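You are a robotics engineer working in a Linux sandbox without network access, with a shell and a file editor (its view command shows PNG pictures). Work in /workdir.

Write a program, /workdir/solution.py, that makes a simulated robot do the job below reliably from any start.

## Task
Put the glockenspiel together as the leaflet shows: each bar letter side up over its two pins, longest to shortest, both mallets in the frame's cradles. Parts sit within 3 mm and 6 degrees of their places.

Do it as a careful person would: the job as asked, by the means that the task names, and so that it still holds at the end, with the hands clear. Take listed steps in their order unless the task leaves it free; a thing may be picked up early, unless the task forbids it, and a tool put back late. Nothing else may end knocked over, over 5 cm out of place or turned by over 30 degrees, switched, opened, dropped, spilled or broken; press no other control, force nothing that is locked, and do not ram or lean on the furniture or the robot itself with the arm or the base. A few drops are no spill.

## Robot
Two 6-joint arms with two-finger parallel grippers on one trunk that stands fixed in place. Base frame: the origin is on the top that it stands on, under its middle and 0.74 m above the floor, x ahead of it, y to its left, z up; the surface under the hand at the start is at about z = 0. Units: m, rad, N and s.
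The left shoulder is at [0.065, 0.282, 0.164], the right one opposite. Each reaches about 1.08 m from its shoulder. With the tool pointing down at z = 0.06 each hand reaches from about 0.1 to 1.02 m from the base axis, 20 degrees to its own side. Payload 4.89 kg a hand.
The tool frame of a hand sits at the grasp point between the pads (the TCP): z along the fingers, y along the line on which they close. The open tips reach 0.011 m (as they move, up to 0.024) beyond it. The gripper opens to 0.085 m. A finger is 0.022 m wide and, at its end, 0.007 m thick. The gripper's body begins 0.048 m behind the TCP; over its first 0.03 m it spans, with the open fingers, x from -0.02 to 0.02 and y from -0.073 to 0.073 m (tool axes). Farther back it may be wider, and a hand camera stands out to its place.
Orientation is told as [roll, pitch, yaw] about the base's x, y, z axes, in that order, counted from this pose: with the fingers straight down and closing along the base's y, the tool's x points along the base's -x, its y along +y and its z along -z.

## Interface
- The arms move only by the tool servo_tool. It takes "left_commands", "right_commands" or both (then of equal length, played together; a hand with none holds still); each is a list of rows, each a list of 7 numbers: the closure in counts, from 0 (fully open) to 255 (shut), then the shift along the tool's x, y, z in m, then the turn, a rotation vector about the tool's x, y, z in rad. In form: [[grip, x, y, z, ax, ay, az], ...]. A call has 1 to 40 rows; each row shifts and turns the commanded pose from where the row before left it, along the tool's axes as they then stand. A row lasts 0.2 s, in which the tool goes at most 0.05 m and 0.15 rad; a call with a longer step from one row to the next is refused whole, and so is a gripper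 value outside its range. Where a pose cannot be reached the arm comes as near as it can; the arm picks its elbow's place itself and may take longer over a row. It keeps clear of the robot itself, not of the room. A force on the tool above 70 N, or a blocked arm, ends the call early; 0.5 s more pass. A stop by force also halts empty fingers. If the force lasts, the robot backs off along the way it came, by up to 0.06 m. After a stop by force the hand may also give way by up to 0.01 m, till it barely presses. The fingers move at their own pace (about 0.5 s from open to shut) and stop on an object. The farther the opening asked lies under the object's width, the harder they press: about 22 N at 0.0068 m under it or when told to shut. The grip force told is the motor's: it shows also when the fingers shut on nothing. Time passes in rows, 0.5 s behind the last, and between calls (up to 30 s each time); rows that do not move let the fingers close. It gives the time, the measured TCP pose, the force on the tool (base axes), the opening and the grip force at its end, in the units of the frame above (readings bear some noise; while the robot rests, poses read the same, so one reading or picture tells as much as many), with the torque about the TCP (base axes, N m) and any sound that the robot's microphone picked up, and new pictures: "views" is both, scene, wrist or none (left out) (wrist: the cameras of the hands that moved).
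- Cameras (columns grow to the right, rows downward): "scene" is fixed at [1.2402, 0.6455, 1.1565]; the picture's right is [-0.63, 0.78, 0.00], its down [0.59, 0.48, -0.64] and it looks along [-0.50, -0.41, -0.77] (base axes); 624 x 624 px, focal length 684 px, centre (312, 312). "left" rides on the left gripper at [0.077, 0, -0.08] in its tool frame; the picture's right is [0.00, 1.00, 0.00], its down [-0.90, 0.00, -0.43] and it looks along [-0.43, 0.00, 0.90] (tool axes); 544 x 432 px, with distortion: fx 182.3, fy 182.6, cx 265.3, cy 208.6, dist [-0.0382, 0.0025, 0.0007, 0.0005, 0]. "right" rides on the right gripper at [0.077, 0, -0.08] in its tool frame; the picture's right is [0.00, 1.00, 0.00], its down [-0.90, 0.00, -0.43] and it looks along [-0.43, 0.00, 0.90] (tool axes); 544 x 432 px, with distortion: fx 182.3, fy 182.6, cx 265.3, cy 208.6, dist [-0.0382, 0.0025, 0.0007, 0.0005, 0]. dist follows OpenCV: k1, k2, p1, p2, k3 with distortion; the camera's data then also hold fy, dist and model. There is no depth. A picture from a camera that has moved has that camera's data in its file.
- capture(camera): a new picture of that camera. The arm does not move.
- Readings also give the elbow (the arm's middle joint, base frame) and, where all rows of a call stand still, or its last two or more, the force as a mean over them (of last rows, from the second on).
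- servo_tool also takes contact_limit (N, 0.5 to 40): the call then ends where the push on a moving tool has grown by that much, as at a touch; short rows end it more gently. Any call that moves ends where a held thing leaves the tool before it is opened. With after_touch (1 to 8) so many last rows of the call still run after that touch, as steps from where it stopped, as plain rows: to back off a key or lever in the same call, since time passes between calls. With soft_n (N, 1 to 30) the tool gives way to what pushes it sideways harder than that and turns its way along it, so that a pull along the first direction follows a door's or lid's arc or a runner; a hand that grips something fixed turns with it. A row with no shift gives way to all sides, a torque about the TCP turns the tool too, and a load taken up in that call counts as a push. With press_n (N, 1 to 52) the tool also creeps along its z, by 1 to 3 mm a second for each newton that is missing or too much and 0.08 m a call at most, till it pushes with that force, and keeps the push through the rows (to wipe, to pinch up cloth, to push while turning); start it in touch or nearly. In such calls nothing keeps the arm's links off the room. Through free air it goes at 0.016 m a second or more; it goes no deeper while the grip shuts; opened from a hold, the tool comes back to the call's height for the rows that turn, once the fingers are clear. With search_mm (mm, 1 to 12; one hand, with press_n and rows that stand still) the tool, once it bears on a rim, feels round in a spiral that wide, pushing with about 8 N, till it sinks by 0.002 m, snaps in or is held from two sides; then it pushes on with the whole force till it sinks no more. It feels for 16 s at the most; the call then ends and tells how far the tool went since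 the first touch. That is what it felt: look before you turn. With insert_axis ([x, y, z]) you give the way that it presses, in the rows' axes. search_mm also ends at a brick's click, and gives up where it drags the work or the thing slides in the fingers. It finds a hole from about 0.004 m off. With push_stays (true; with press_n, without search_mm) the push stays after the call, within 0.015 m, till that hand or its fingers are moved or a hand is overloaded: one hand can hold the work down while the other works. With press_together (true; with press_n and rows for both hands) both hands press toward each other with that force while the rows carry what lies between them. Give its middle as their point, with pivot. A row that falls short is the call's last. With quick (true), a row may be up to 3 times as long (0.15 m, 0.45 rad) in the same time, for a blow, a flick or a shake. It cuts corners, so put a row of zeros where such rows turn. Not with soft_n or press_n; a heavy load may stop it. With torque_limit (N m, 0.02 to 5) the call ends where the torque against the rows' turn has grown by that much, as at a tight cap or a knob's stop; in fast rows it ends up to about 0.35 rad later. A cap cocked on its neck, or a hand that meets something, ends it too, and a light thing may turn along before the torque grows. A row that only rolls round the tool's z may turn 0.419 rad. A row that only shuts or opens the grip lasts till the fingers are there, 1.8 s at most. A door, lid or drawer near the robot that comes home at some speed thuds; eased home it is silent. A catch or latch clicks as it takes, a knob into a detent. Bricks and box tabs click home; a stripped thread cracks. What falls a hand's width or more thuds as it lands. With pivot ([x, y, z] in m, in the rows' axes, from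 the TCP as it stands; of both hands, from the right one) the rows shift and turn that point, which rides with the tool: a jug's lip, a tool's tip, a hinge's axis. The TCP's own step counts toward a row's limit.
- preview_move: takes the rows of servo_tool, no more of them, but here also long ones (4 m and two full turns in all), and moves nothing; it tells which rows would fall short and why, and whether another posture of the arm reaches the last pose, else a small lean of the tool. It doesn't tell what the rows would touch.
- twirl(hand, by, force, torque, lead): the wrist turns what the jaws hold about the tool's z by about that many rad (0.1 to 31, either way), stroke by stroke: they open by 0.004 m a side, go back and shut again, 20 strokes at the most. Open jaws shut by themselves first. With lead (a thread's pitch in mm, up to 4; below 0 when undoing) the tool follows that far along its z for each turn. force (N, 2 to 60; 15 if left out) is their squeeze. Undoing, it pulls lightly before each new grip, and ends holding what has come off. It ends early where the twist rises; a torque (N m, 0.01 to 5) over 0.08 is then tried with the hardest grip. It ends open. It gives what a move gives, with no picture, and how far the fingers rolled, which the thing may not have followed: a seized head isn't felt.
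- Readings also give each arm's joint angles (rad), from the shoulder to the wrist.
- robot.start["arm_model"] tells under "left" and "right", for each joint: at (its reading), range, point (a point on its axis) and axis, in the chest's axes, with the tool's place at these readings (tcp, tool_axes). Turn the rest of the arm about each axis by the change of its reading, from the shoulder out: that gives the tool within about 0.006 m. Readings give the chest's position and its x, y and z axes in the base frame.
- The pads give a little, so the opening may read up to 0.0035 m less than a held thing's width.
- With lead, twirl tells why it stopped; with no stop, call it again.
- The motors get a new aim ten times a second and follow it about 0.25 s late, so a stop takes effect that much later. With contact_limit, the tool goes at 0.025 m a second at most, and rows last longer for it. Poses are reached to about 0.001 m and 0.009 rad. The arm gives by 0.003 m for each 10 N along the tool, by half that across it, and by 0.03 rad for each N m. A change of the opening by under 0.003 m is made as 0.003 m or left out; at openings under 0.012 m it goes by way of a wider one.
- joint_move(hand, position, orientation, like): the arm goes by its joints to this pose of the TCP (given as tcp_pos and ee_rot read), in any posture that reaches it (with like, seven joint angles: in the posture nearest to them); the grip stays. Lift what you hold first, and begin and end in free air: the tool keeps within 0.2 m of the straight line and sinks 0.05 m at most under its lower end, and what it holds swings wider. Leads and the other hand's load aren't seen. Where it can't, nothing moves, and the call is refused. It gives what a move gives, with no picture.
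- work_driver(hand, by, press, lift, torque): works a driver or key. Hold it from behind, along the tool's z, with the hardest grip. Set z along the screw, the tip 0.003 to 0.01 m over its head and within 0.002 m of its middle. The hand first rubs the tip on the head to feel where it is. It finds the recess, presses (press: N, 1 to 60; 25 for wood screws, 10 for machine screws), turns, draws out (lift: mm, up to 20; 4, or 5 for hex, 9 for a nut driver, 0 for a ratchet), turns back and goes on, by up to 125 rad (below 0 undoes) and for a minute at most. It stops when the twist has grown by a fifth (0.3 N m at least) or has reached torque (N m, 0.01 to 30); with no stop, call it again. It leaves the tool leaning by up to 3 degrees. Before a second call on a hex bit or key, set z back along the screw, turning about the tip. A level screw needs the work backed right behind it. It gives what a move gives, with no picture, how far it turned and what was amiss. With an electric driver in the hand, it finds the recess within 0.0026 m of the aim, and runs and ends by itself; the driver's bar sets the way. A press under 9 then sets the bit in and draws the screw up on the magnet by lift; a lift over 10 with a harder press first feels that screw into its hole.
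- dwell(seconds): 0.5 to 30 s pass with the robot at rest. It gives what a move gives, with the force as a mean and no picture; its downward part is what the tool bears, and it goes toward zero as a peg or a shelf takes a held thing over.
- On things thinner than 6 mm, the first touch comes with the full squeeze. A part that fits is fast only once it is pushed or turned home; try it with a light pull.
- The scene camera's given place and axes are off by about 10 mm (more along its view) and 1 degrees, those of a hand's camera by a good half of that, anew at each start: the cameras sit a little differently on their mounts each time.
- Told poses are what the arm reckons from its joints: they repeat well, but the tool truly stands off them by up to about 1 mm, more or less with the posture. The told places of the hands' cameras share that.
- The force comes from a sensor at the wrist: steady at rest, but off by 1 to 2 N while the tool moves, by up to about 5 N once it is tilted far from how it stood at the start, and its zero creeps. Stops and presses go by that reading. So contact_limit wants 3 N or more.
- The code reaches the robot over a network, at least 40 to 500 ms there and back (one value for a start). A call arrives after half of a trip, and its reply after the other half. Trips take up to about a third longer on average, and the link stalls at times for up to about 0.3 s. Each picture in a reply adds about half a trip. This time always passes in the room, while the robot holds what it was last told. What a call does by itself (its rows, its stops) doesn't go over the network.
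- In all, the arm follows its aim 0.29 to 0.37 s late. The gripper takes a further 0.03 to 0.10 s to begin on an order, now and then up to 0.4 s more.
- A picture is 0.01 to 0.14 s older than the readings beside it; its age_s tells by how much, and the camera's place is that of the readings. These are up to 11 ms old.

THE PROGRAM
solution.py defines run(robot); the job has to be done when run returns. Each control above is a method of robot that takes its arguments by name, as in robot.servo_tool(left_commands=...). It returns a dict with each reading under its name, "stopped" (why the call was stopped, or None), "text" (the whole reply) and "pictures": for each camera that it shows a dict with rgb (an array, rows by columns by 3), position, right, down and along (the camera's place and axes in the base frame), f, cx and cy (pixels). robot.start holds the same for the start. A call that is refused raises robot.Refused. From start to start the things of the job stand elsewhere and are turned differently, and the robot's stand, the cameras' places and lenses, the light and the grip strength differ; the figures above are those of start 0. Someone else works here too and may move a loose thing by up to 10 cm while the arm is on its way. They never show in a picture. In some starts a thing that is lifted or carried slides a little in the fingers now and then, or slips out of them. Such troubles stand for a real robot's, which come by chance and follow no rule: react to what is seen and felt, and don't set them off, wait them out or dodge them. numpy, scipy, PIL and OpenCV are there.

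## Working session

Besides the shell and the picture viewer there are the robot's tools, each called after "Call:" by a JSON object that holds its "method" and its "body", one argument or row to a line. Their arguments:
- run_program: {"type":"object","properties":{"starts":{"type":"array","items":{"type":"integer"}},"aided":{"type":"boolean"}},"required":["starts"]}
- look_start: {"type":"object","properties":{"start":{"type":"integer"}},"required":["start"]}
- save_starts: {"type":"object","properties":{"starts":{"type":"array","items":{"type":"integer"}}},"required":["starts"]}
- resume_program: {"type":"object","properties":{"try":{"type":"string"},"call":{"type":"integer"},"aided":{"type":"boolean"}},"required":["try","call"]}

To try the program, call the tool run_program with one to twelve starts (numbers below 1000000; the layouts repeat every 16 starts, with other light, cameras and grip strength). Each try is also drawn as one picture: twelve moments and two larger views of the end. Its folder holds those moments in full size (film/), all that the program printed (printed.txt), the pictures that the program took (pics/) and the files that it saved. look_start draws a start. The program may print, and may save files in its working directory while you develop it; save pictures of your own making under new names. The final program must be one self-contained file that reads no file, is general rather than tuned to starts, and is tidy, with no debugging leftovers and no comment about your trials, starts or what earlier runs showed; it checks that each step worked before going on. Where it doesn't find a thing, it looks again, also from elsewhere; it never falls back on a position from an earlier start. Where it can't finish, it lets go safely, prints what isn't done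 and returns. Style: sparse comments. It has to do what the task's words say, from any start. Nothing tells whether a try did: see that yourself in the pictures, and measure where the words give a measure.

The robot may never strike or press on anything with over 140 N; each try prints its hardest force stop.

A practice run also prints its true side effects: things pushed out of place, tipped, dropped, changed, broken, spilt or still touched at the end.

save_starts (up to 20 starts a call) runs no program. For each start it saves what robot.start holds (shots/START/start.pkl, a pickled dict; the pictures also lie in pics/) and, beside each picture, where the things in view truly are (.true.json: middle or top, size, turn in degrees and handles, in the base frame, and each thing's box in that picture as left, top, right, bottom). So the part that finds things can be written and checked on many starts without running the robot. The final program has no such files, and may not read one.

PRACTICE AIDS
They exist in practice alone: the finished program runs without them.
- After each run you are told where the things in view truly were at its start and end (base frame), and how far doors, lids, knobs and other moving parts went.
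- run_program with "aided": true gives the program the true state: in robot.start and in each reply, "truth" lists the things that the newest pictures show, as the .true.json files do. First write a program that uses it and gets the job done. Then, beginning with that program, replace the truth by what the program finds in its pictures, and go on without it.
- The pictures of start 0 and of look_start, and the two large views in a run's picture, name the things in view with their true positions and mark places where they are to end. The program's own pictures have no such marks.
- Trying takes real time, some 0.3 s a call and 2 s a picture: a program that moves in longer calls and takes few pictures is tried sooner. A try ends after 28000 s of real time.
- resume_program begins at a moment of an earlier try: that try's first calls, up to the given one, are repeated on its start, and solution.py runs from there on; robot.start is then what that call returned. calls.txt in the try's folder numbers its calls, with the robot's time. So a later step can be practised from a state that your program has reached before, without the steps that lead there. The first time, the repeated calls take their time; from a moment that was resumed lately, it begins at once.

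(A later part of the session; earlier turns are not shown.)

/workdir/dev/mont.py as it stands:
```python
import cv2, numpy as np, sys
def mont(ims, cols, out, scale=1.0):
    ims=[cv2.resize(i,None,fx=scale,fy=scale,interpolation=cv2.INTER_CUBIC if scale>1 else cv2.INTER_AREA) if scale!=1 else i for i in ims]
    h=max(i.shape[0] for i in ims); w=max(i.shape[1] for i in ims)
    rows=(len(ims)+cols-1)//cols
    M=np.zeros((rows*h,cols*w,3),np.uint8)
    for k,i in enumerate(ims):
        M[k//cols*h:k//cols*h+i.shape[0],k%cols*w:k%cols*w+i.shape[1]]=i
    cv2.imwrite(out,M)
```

View /workdir/v/a.png

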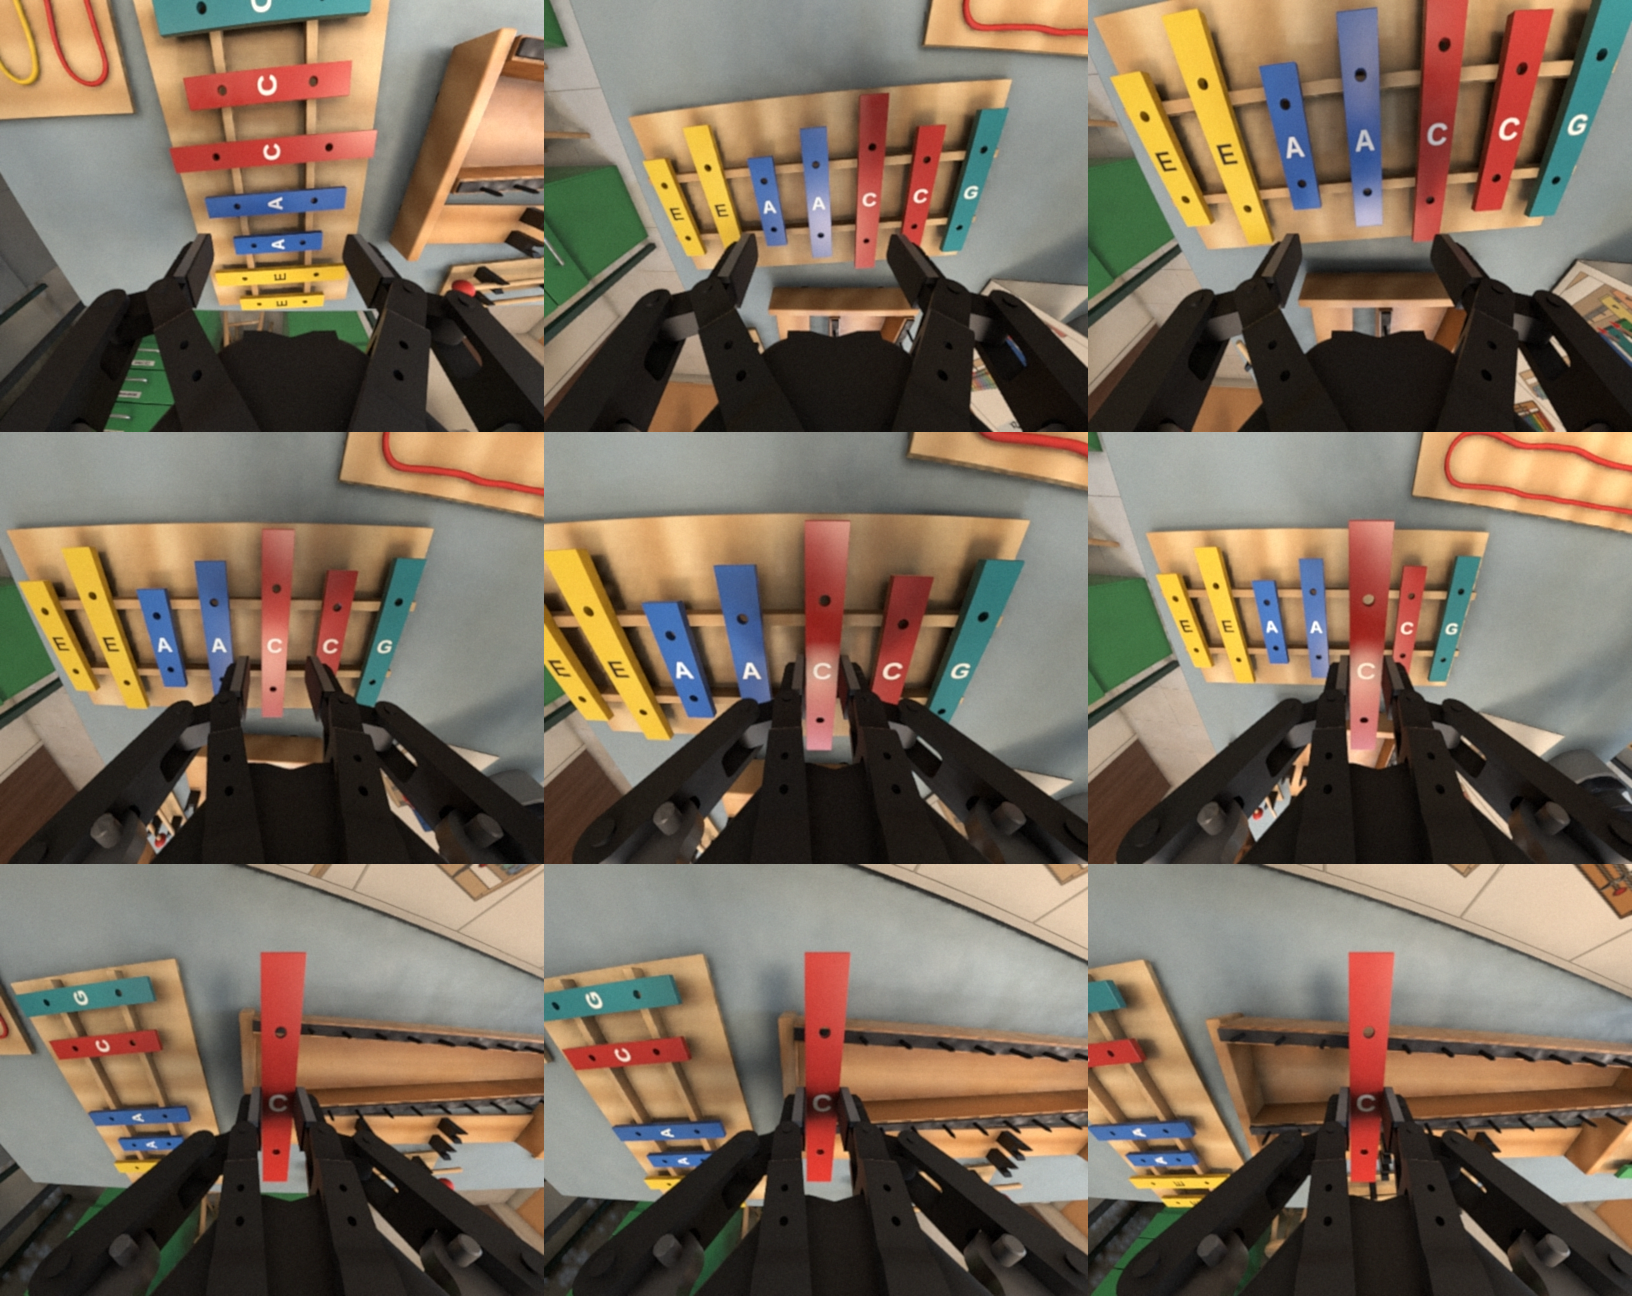

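View /workdir/v/b.png

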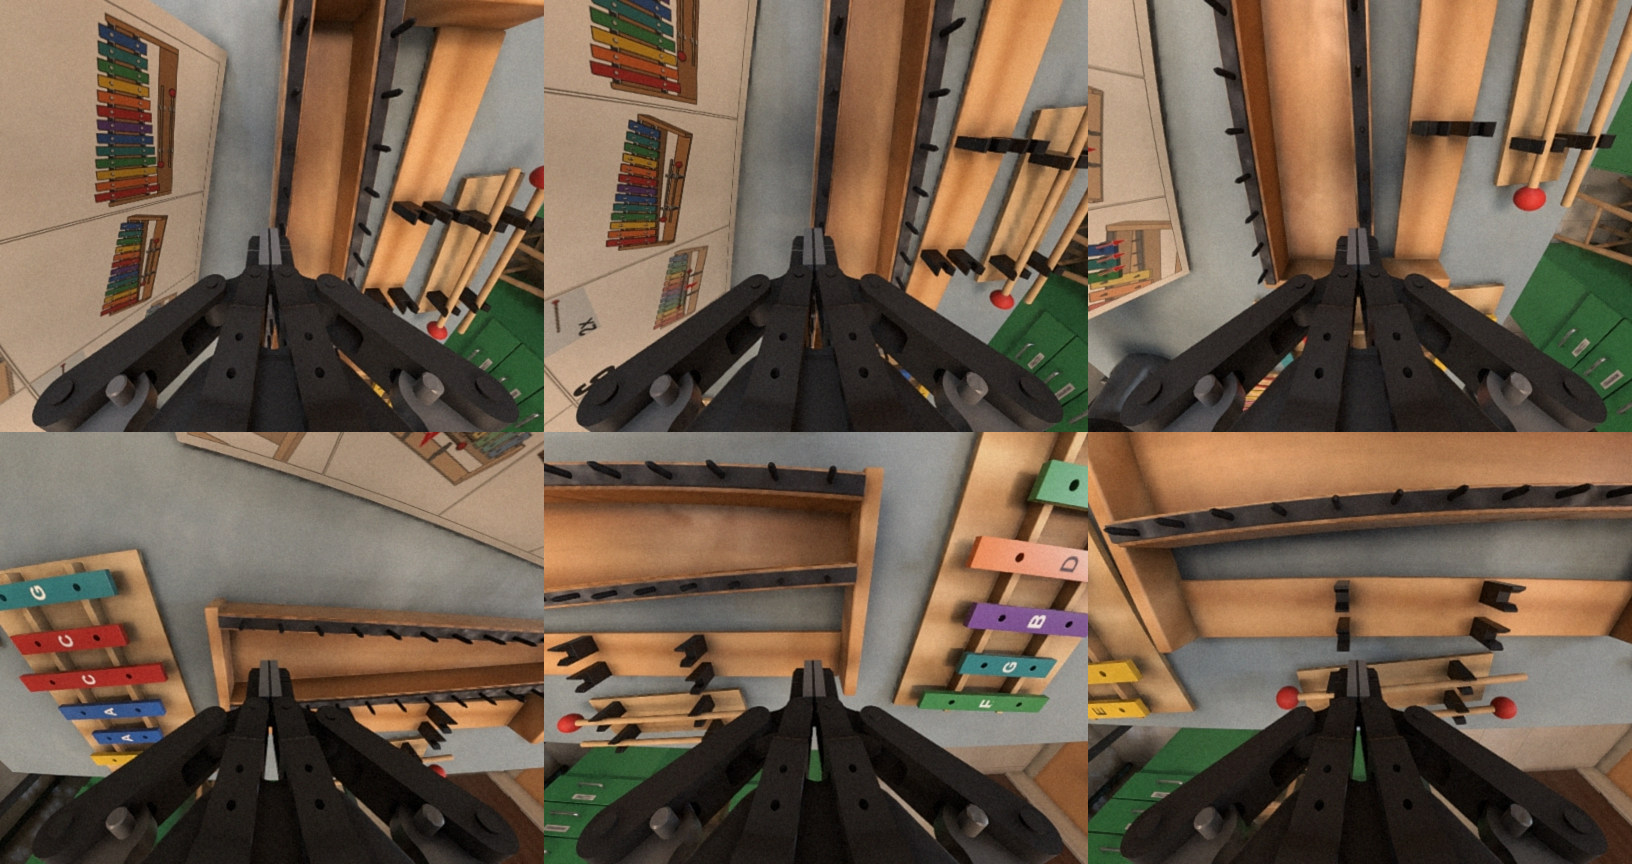

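```bash
cd /workdir; cat > dev/geo.py <<'EOF'
import numpy as np, cv2, pickle
from scipy.spatial.transform import Rotation as Rot
from scipy.optimize import least_squares
class Cam:
    def __init__(s, pic, d=np.zeros(6)):
        s.pic=pic; s.rgb=pic['rgb']
        R=np.array([pic['right'],pic['down'],pic['along']]).T
        u,_,vt=np.linalg.svd(R); s.R0=u@vt; s.p0=np.array(pic['position'])
        s.f=np.array([pic['f'],pic.get('fy',pic['f'])]); s.c=np.array([pic['cx'],pic['cy']]); s.k=np.array(pic.get('dist',np.zeros(5)),float)
        s.set(d)
    def set(s,d):
        s.p=s.p0+s.R0@d[:3]; s.R=s.R0@Rot.from_rotvec(d[3:6]).as_matrix(); return s
    def project(s,P):
        q=(np.asarray(P,float)-s.p)@s.R
        x=q[...,0]/q[...,2]; y=q[...,1]/q[...,2]; r2=x*x+y*y
        k1,k2,p1,p2,k3=s.k
        g=1+r2*(k1+r2*(k2+r2*k3))
        return np.stack([x*g+2*p1*x*y+p2*(r2+2*x*x), y*g+p1*(r2+2*y*y)+2*p2*x*y],-1)*s.f+s.c
    def rays(s,uv):
        uv=np.asarray(uv,float); d=(uv-s.c)/s.f; x,y=d[...,0].copy(),d[...,1].copy()
        k1,k2,p1,p2,k3=s.k
        for _ in range(12):
            r2=x*x+y*y; g=1+r2*(k1+r2*(k2+r2*k3))
            x,y=(d[...,0]-2*p1*x*y-p2*(r2+2*x*x))/g,(d[...,1]-p1*(r2+2*y*y)-2*p2*x*y)/g
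        return np.stack([x,y,np.ones_like(x)],-1)@s.R.T
    def plane(s,uv,z):
        r=s.rays(uv); return s.p+r*((z-s.p[2])/r[...,2])[...,None]
    def ortho(s,o,ex,ey,nx,ny,res):
        X,Y=np.meshgrid(np.arange(nx)*res,np.arange(ny)*res)
        P=np.asarray(o)+X[...,None]*np.asarray(ex)+Y[...,None]*np.asarray(ey)
        uv=s.project(P).astype(np.float32)
        bad=((P-s.p)@s.R)[...,2]<0.02
        uv[bad]=-10
        return cv2.remap(s.rgb,uv[...,0],uv[...,1],cv2.INTER_CUBIC)
EOF
cat > dev/m1.py <<'EOF'
import sys; sys.path.insert(0,'dev')
from geo import *
from mont import mont
L=pickle.load(open('runs/004_start0/log.pkl','rb'))
for l in L[:21]:
    r=l['r']; p=l['pic']; h=l['cam']
    R=Rot.from_euler('xyz',r[h+'_ee_rot']).as_matrix()@np.diag([-1,1,-1.])
    c=Cam(p)
    M=np.array([[0,1,0],[-0.903,0,-0.4298],[-0.4298,0,0.903]]).T
    Rt=c.R0@M.T
    print(h,np.round((c.p0-Rt@[0.0768,0,-0.0797]-r[h+'_tcp_pos'])*1000,1), np.round(Rot.from_matrix(Rt@R.T).as_rotvec(),4), np.round(Rot.from_matrix(Rt@np.diag([-1,1,-1.])).as_euler('xyz'),4), r[h+'_ee_rot'])
ims=[l['pic']['rgb'][...,::-1].copy() for l in L]
mont([ims[4][20:250,150:450],ims[11][20:250,120:420],ims[19][70:330,130:430],ims[10][40:270,120:420]],2,'v/a.png',2.6)
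EOF
python3 dev/m1.py
```

```text
right [-1.2  0.1  0.1] [-0.0019 -0.0011 -0.0003] [ 0.0021  0.0009 -0.0023] [0.004, 0.002, -0.002]
right [-1.4 -0.1  0.2] [-0.0012 -0.0007 -0.0008] [ 0.0008 -0.0007 -0.0028] [0.002, 0.0, -0.002]
right [-1.3  0.1  0. ] [ 0.     -0.0019 -0.0004] [-0.007  -0.0019  0.0066] [-0.007, 0.0, 0.007]
right [-1.5  0.1 -0. ] [0.0005 0.0007 0.0001] [-0.0063 -0.0035  1.5671] [-0.007, -0.003, 1.567]
right [-1.6  0.   0.1] [0.0022 0.001  0.0002] [ 6.0000e-03 -2.0000e-04  1.5662e+00] [0.005, 0.002, 1.566]
right [-1.4 -0.2 -0.2] [ 0.0006 -0.0003  0.0003] [ 0.0056 -0.0003  0.0023] [0.005, 0.0, 0.002]
right [-1.4  0.3 -0.1] [-0.0003  0.0002 -0.0008] [-2.2000e-03 -3.0000e-04 -1.5678e+00] [-0.002, 0.0, -1.567]
left [-0.9 -1.1 -1.1] [ 0.0011 -0.     -0.0001] [-0.0019 -0.     -0.0001] [-0.003, 0.0, 0.0]
left [-0.7 -1.  -1.2] [ 0.0016 -0.0007  0.    ] [-0.0004 -0.0007  0.    ] [-0.002, 0.0, 0.0]
left [-1.  -1.1 -0.9] [-0.001  -0.0016 -0.0001] [ 0.008   0.0004 -0.0001] [0.009, 0.002, 0.0]
left [-0.9 -1.3 -0.7] [0.0001 0.0022 0.0021] [-0.0018  0.0019  1.5731] [-0.004, 0.002, 1.571]
left [-0.6 -1.2 -1.1] [ 0.0009  0.0012 -0.0006] [-8.0000e-04  4.1000e-03  1.5724e+00] [-0.002, 0.005, 1.573]
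left [-0.8 -1.  -0.8] [-0.0002 -0.0012  0.001 ] [ 0.0068  0.0078 -0.001 ] [0.007, 0.009, -0.002]
left [-0.4 -1.1 -0.8] [-0.0005 -0.0002  0.0002] [ 2.0000e-04 -4.5000e-03 -1.5738e+00] [0.0, -0.004, -1.574]
right [-1.2 -0.1 -0.1] [ 0.0008  0.0008 -0.    ] [4.800e-03 1.100e-03 1.662e+00] [0.004, 0.002, 1.662]
right [-1.2 -0.1  0.1] [-0.0001 -0.0005  0.0001] [ 1.5000e-03 -2.9000e-03  1.6531e+00] [0.002, -0.003, 1.653]
right [-1.2 -0.3  0.1] [ 0.0004 -0.0004  0.0006] [ 1.6000e-03 -2.4000e-03  1.6536e+00] [0.002, -0.002, 1.653]
right [-1.4  0.1  0.1] [ 0.0004  0.0001 -0.0006] [-0.0019 -0.0024  1.6624] [-0.002, -0.002, 1.663]
right [-1.1 -0.2  0.1] [-0.0006 -0.0005 -0.0003] [-0.0056  0.0015 -0.0003] [-0.005, 0.002, 0.0]
right [-1.2  0.1  0.1] [ 0.0012 -0.      0.0006] [-0.0008 -0.004   0.0006] [-0.002, -0.004, 0.0]
right [-1.4  0.  -0.2] [ 0.0011 -0.0003  0.0002] [0.0061 0.0017 0.0002] [0.005, 0.002, 0.0]
```

View /workdir/v/a.png

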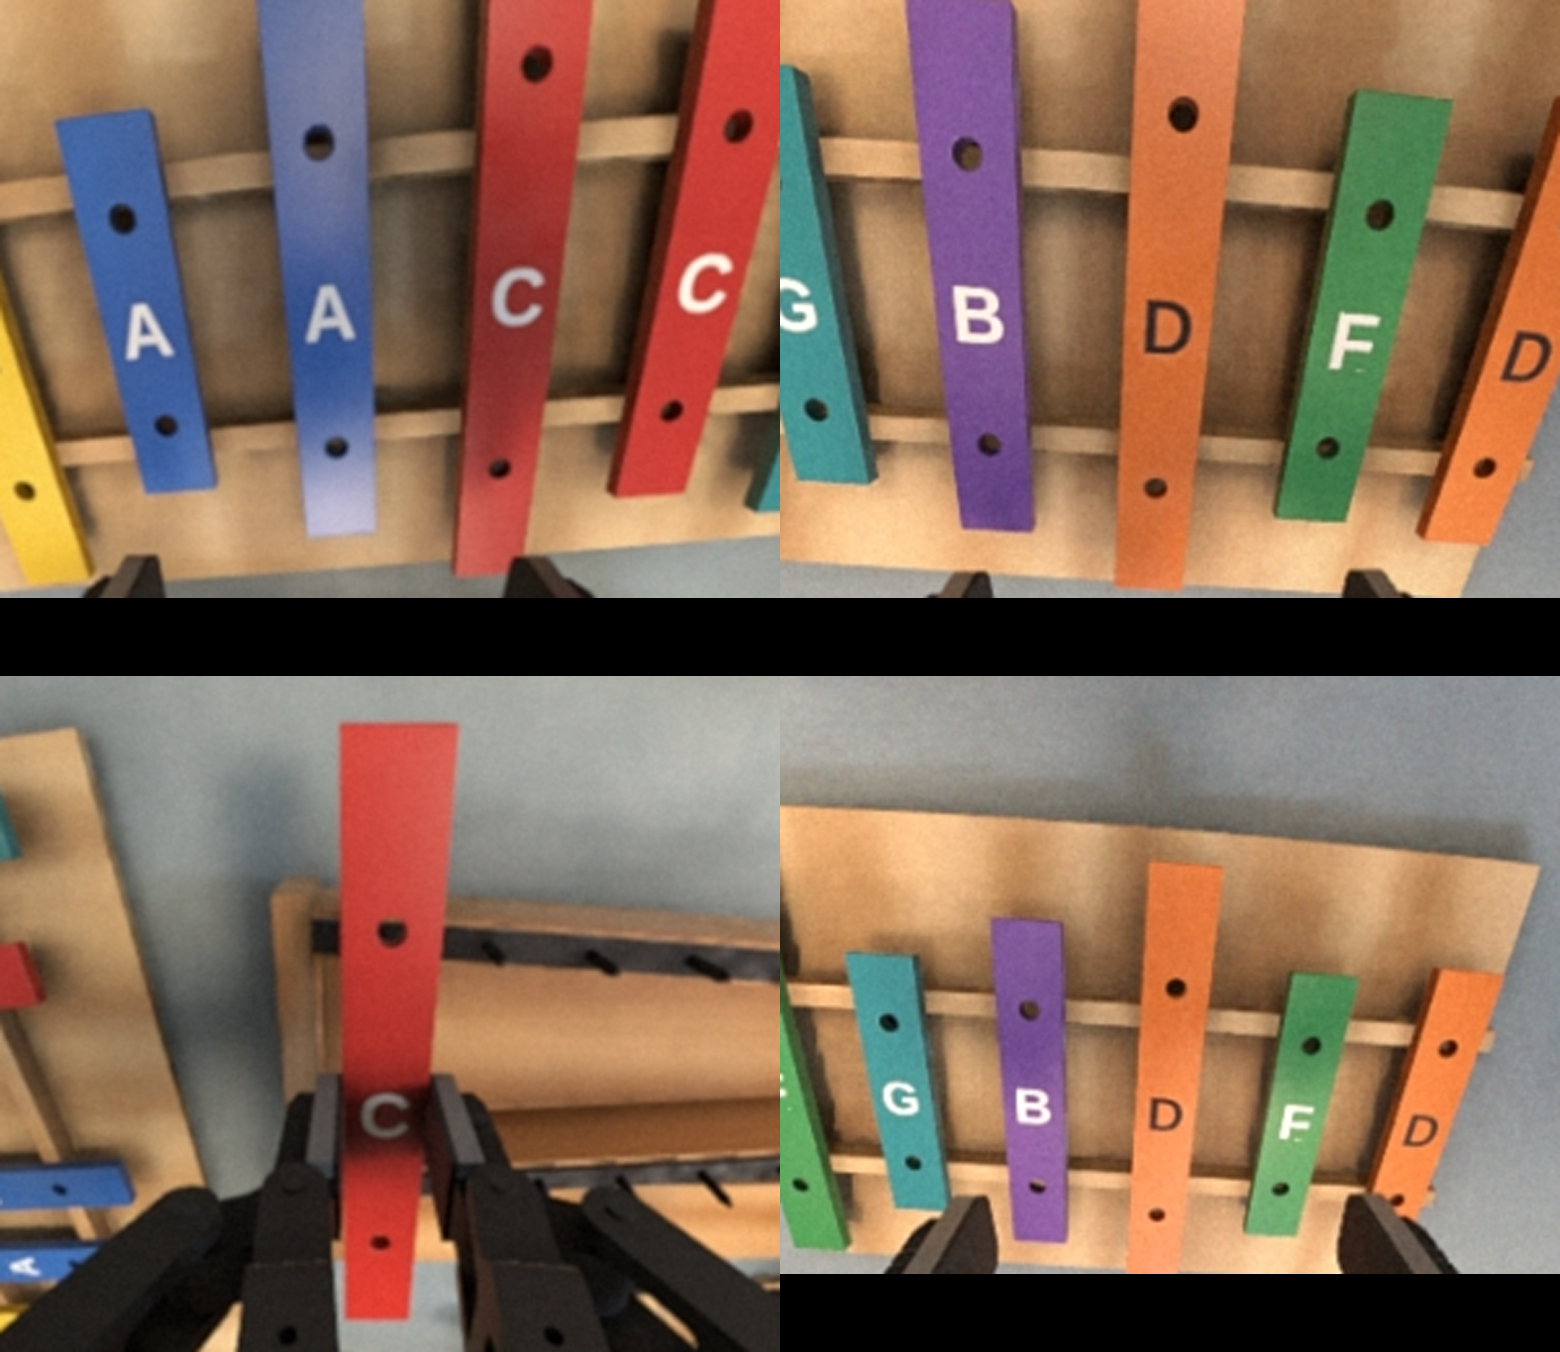

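```bash
cd /workdir; cat > dev/m2.py <<'EOF'
import sys; sys.path.insert(0,'dev')
from geo import *
from mont import mont
L=pickle.load(open('runs/004_start0/log.pkl','rb'))
T=[t for t in pickle.load(open('runs/004_start0/log.pkl','rb'))[0]['r']['truth']]
import json
T=json.load(open('shots/0/pics/000_scene.true.json'))['things']
bars=[t for t in T if 'bar' in t['name']]
def holes(t):
    a=np.radians(t['yaw']); ax=np.array([-np.sin(a),np.cos(a),0]); c=np.array(t['centre'])+[0,0,0.003]
    return [c+ax*s*0.276*t['size'][1] for s in (1,-1)]
def find(cam,P,reach):
    res=0.0004; n=int((reach+0.007)/res)
    o=P-np.array([n*res,n*res,0])
    im=cam.ortho(o,[1,0,0],[0,1,0],2*n+1,2*n+1,res).astype(np.float32)
    if (im.sum(-1)==0).mean()>0.01: return None
    Y,X=np.mgrid[-17:18,-17:18]; r=np.hypot(X,Y)*res
    kin=(r<0.003).astype(np.float32); kout=((r>0.0042)&(r<0.0065)).astype(np.float32)
    g=np.log(im.max(-1)+8)
    s=cv2.filter2D(g,-1,kout/kout.sum()-kin/kin.sum())
    s[:17]=0;s[-17:]=0;s[:,:17]=0;s[:,-17:]=0
    y,x=np.unravel_index(s.argmax(),s.shape)
    if s[y,x]<0.5: return None
    p=im[y-17:y+18,x-17:x+18]; ring=np.median(p[kout>0],0)
    if np.linalg.norm(p[kout>0]-ring,axis=1).mean()>22: return None
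    dd=np.linalg.norm(p-ring,axis=-1); w=np.clip((dd-20)/ (0.5*np.median(dd[kin>0])),0,1)*(r<0.0052)
    cx=(w*X).sum()/w.sum(); cy=(w*Y).sum()/w.sum()
    return cam.project(o+np.array([(x+cx)*res,(y+cy)*res,0])), 2*np.sqrt(w.sum()/np.pi)*res
out={}
for h,idx in (('right',range(7)),('left',range(7,14))):
    cams=[Cam(L[i]['pic']) for i in idx]
    bs=[t for t in bars if (t['centre'][1]>0)==(h=='left')]
    P0=np.array([p for t in bs for p in holes(t)])
    d=np.zeros(6); P=P0.copy()
    for it,reach in enumerate((0.009,0.003,0.002)):
        obs=[];dia=[]
        for ci,c in enumerate(cams):
            c.set(d)
            for pi,p in enumerate(P):
                if np.linalg.norm(p-c.p)>0.3: continue
                f=find(c,p,reach)
                if f is not None and f[0][1]<240: obs.append((ci,pi,f[0])); dia.append(f[1])
        def res(x):
            for c in cams: c.set(x[:6])
            Q=np.c_[x[7:].reshape(-1,2),np.full(len(P),x[6])]
            return np.concatenate([cams[ci].project(Q[pi])-uv for ci,pi,uv in obs]+[(Q-P0).ravel()*10])
        r=least_squares(res,np.r_[d,P[0,2],P[:,:2].ravel()],loss='soft_l1',f_scale=0.3,x_scale=0.001)
        d=r.x[:6]; P=np.c_[r.x[7:].reshape(-1,2),np.full(len(P),r.x[6])]
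        print(h,len(obs),np.round(d*1000,2),'z',r.x[6],'rms',np.sqrt(np.mean(r.fun[:2*len(obs)]**2)),'med',np.median(abs(r.fun[:2*len(obs)])),'dia',np.median(dia))
    print('sd',np.round(np.sqrt(np.diag(np.linalg.inv(r.jac.T@r.jac)))[:7]*1000*0.15,2))
    for k,t in enumerate(bs):
        a,b=P[2*k],P[2*k+1]
        print(t['name'],t['size'][1],np.round(np.linalg.norm(a-b)*1000,2),np.round(np.linalg.norm(a-b)/t['size'][1],3),np.round(((a+b)/2-t['centre'])*1000,1))
    out[h]=(d,r.x[6]-0.026)
pickle.dump(out,open('dev/cal0.pkl','wb'))
EOF
python3 dev/m2.py
```

```text
right 51 [ -7.73   6.24  -3.58 -14.    -4.87  -5.01] z 0.026886282199958388 rms 0.15753908985772958 med 0.09416896338225911 dia 0.006651661
right 69 [ -7.79   7.19  -5.54 -13.77  -4.86  -4.94] z 0.028969067549628944 rms 0.1409038223003289 med 0.07883989338235153 dia 0.0068721
right 69 [ -7.79   7.21  -5.58 -13.77  -4.86  -4.94] z 0.029016470968662476 rms 0.1410068798772687 med 0.07938950408960466 dia 0.006879221
sd [0.07 1.16 2.42 0.44 0.39 0.58 2.67]
long red tone bar 0.173 95.66 0.553 [-0.9  0.   6. ]
long yellow tone bar 0.154 85.3 0.554 [-1.4 -0.7  6. ]
long teal tone bar 0.142 78.24 0.551 [-1.9 -0.1  6. ]
long blue tone bar 0.134 73.93 0.552 [-1.   0.1  6. ]
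short red tone bar 0.123 67.71 0.551 [-1.9  0.   6. ]
short yellow tone bar 0.109 60.27 0.553 [-1.5 -0.6  6. ]
short blue tone bar 0.095 52.15 0.549 [-1.2  0.2  6. ]
left 58 [-2.1   3.8  -0.88 -1.19  1.19  5.15] z 0.025135032583921597 rms 0.1228892905545931 med 0.08270145717902722 dia 0.0067431284
left 59 [-2.09  3.68 -0.54 -0.91  1.14  4.87] z 0.024743596915345716 rms 0.12656395633959644 med 0.0855297760360827 dia 0.006893176
left 59 [-2.08  3.69 -0.56 -0.91  1.14  4.89] z 0.024769871334917478 rms 0.1264717081432728 med 0.0863587431883559 dia 0.006891404
sd [0.09 1.4  2.95 0.51 0.48 0.64 3.25]
long orange tone bar 0.164 90.12 0.55 [-1.2 -1.2  1.8]
long green tone bar 0.15 82.57 0.55 [-0.9 -1.4  1.8]
long purple tone bar 0.126 69.62 0.553 [-0.3 -0.6  1.8]
short orange tone bar 0.116 63.77 0.55 [-0.9 -1.4  1.8]
short green tone bar 0.106 58.45 0.551 [-1.  -0.8  1.8]
short teal tone bar 0.1 55.12 0.551 [-0.7 -1.   1.8]
```

```bash
cd /workdir; sed -i 's/return np.concatenate(\[cams\[ci\].project(Q\[pi\])-uv for ci,pi,uv in obs\]+\[(Q-P0).ravel()\*10\])/return np.concatenate([cams[ci].project(Q[pi])-uv for ci,pi,uv in obs]+[(Q-P0).ravel()*10,[(x[6]-0.026)*1e4]])/' dev/m2.py; python3 dev/m2.py | grep "^left\|^right" | cut -c1-90; cat > dev/m3.py <<'EOF'
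import sys; sys.path.insert(0,'dev')
from geo import *
from mont import mont
cal=pickle.load(open('dev/cal0.pkl','rb'))
A=pickle.load(open('runs/003_start0/log.pkl','rb'))[:14]; B=pickle.load(open('runs/004_start0/log.pkl','rb'))[21:]
cams=[Cam(l['pic'],cal['left'][0]) for l in A+B]
if __name__=='__main__':
    ims=[]
    for i,z in ((2,0.045),(4,0.045),(5,0.045)):
        im=cams[i].ortho([0.35,-0.13,z],[0,1,0],[1,0,0],1500,720 if i==2 else 440,0.0003)[...,::-1].copy()
        im=(255*(im/255.)**0.6).astype(np.uint8)
        for k in range(0,1500,100): cv2.putText(im,f'{-130+k*0.3:.0f}',(k,12),0,0.4,(0,0,255)); cv2.line(im,(k,0),(k,20),(0,0,255))
        for k in range(100,700,100): cv2.putText(im,f'{350+k*0.3:.0f}',(0,k),0,0.4,(0,0,255)); cv2.line(im,(0,k),(20,k),(0,0,255))
        ims.append(im)
    cv2.imwrite('v/a.png',np.vstack(ims))
EOF
python3 dev/m3.py
```

```text
right 51 [ -7.74   5.85  -2.78 -14.01  -4.86  -5.02] z 0.02600002379727834 rms 0.157665353
right 69 [ -7.79   5.91  -2.86 -13.78  -4.82  -5.06] z 0.026000095253488408 rms 0.14193826
right 69 [ -7.79   5.91  -2.86 -13.79  -4.82  -5.06] z 0.026000096468038265 rms 0.14183922
left 58 [-2.1   4.17 -1.66 -1.19  1.16  5.2 ] z 0.025999981659432257 rms 0.123075746446623
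left 59 [-2.08  4.22 -1.68 -0.91  1.1   4.95] z 0.02599997312250273 rms 0.1267141949840457
left 59 [-2.08  4.22 -1.67 -0.92  1.09  4.95] z 0.025999973604981373 rms 0.126759754576764
```

View /workdir/v/a.png

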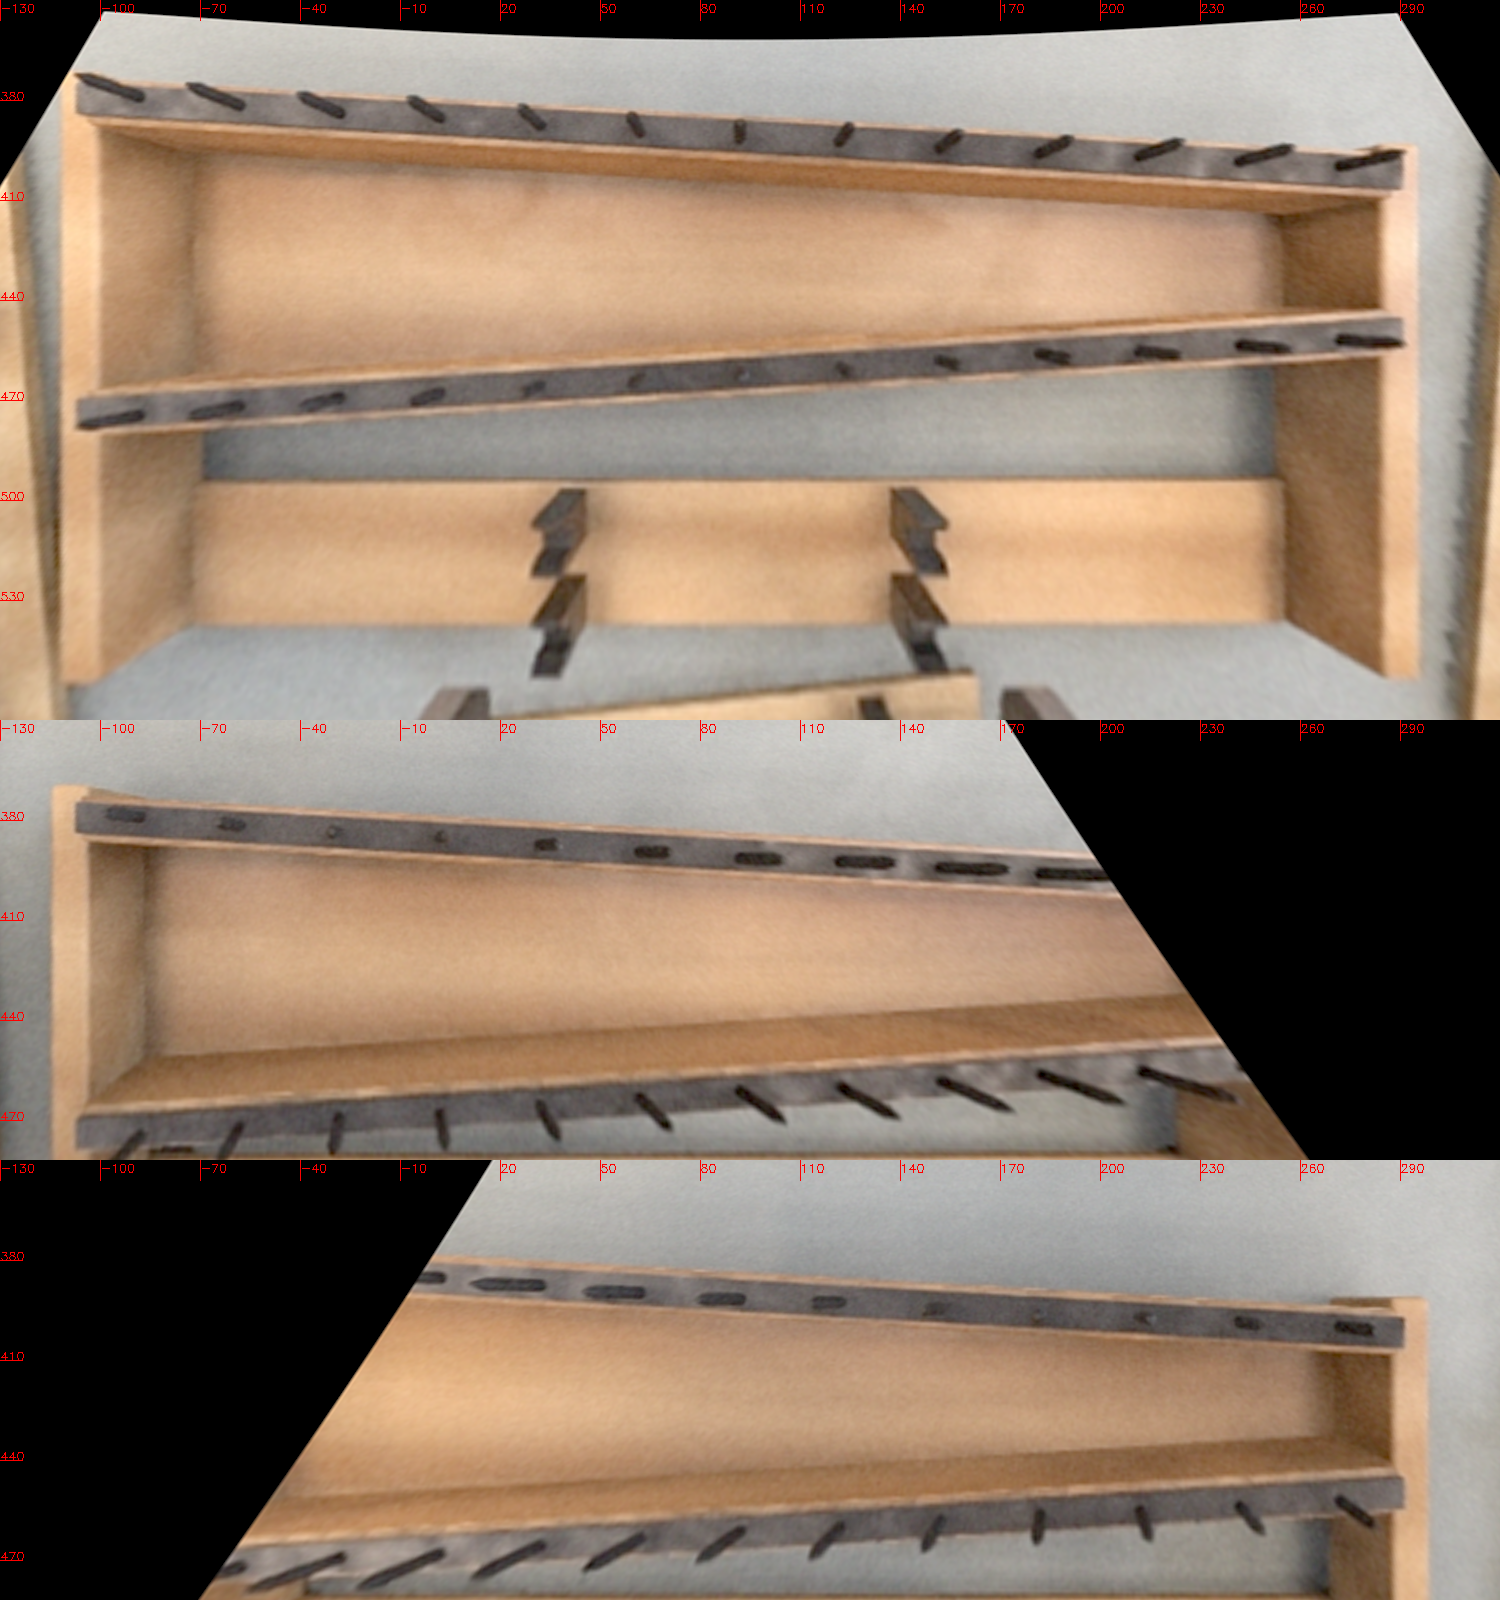

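```bash
cd /workdir; cat > dev/m4.py <<'EOF'
import sys; sys.path.insert(0,'dev')
from m3 import *
def show(i,o,ex,ey,nx,ny,res,step):
    im=cams[i].ortho(o,ex,ey,nx,ny,res)[...,::-1].copy()
    im=(255*(im/255.)**0.6).astype(np.uint8)
    for k in range(0,nx,step): cv2.putText(im,f'{(np.dot(o,ex)+k*res)*1000*sum(ex):.0f}',(k+2,12),0,0.4,(0,0,255)); cv2.line(im,(k,0),(k,ny),(0,0,255))
    for k in range(step,ny,step): cv2.putText(im,f'{(np.dot(o,ey)+k*res)*1000*sum(ey):.0f}',(0,k-2),0,0.4,(0,0,255)); cv2.line(im,(0,k),(nx,k),(0,0,255))
    return im
if __name__=='__main__':
    for i,c in enumerate(cams): print(i,np.round(c.p,3),end='; ')
    ims=[show(6,[0.5,0.041,0.055],[1,0,0],[0,0,-1],500,400,0.00015,100), show(7,[0.5,0.143,0.055],[1,0,0],[0,0,-1],500,400,0.00015,100),show(23,[0.5,0.143,0.055],[1,0,0],[0,0,-1],500,400,0.00015,100),
     show(6,[0.5,0.11,0.03],[0,1,0],[1,0,0],500,400,0.00015,100),show(7,[0.5,0.01,0.03],[0,1,0],[1,0,0],500,400,0.00015,100),show(11,[0.5,0.11,0.03],[0,1,0],[1,0,0],500,400,0.00015,100)]
    mont(ims,3,'v/a.png')
EOF
python3 dev/m4.py
```

```text
0 [0.425 0.189 0.331]; 1 [0.44  0.19  0.212]; 2 [0.439 0.09  0.212]; 3 [ 0.439 -0.01   0.212]; 4 [ 0.389 -0.009  0.181]; 5 [0.391 0.19  0.182]; 6 [0.51  0.139 0.182]; 7 [0.509 0.04  0.183]; 8 [0.61  0.09  0.181]; 9 [0.492 0.166 0.282]; 10 [0.426 0.165 0.182]; 11 [0.527 0.164 0.182]; 12 [0.571 0.161 0.282]; 13 [0.45  0.211 0.203]; 14 [0.401 0.267 0.182]; 15 [0.381 0.226 0.171]; 16 [0.382 0.166 0.172]; 17 [0.461 0.035 0.172]; 18 [ 0.389 -0.04   0.172]; 19 [ 0.329 -0.07   0.183]; 20 [0.438 0.261 0.171]; 21 [0.466 0.148 0.172]; 22 [0.536 0.017 0.161]; 23 [0.49  0.041 0.163]; 
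```

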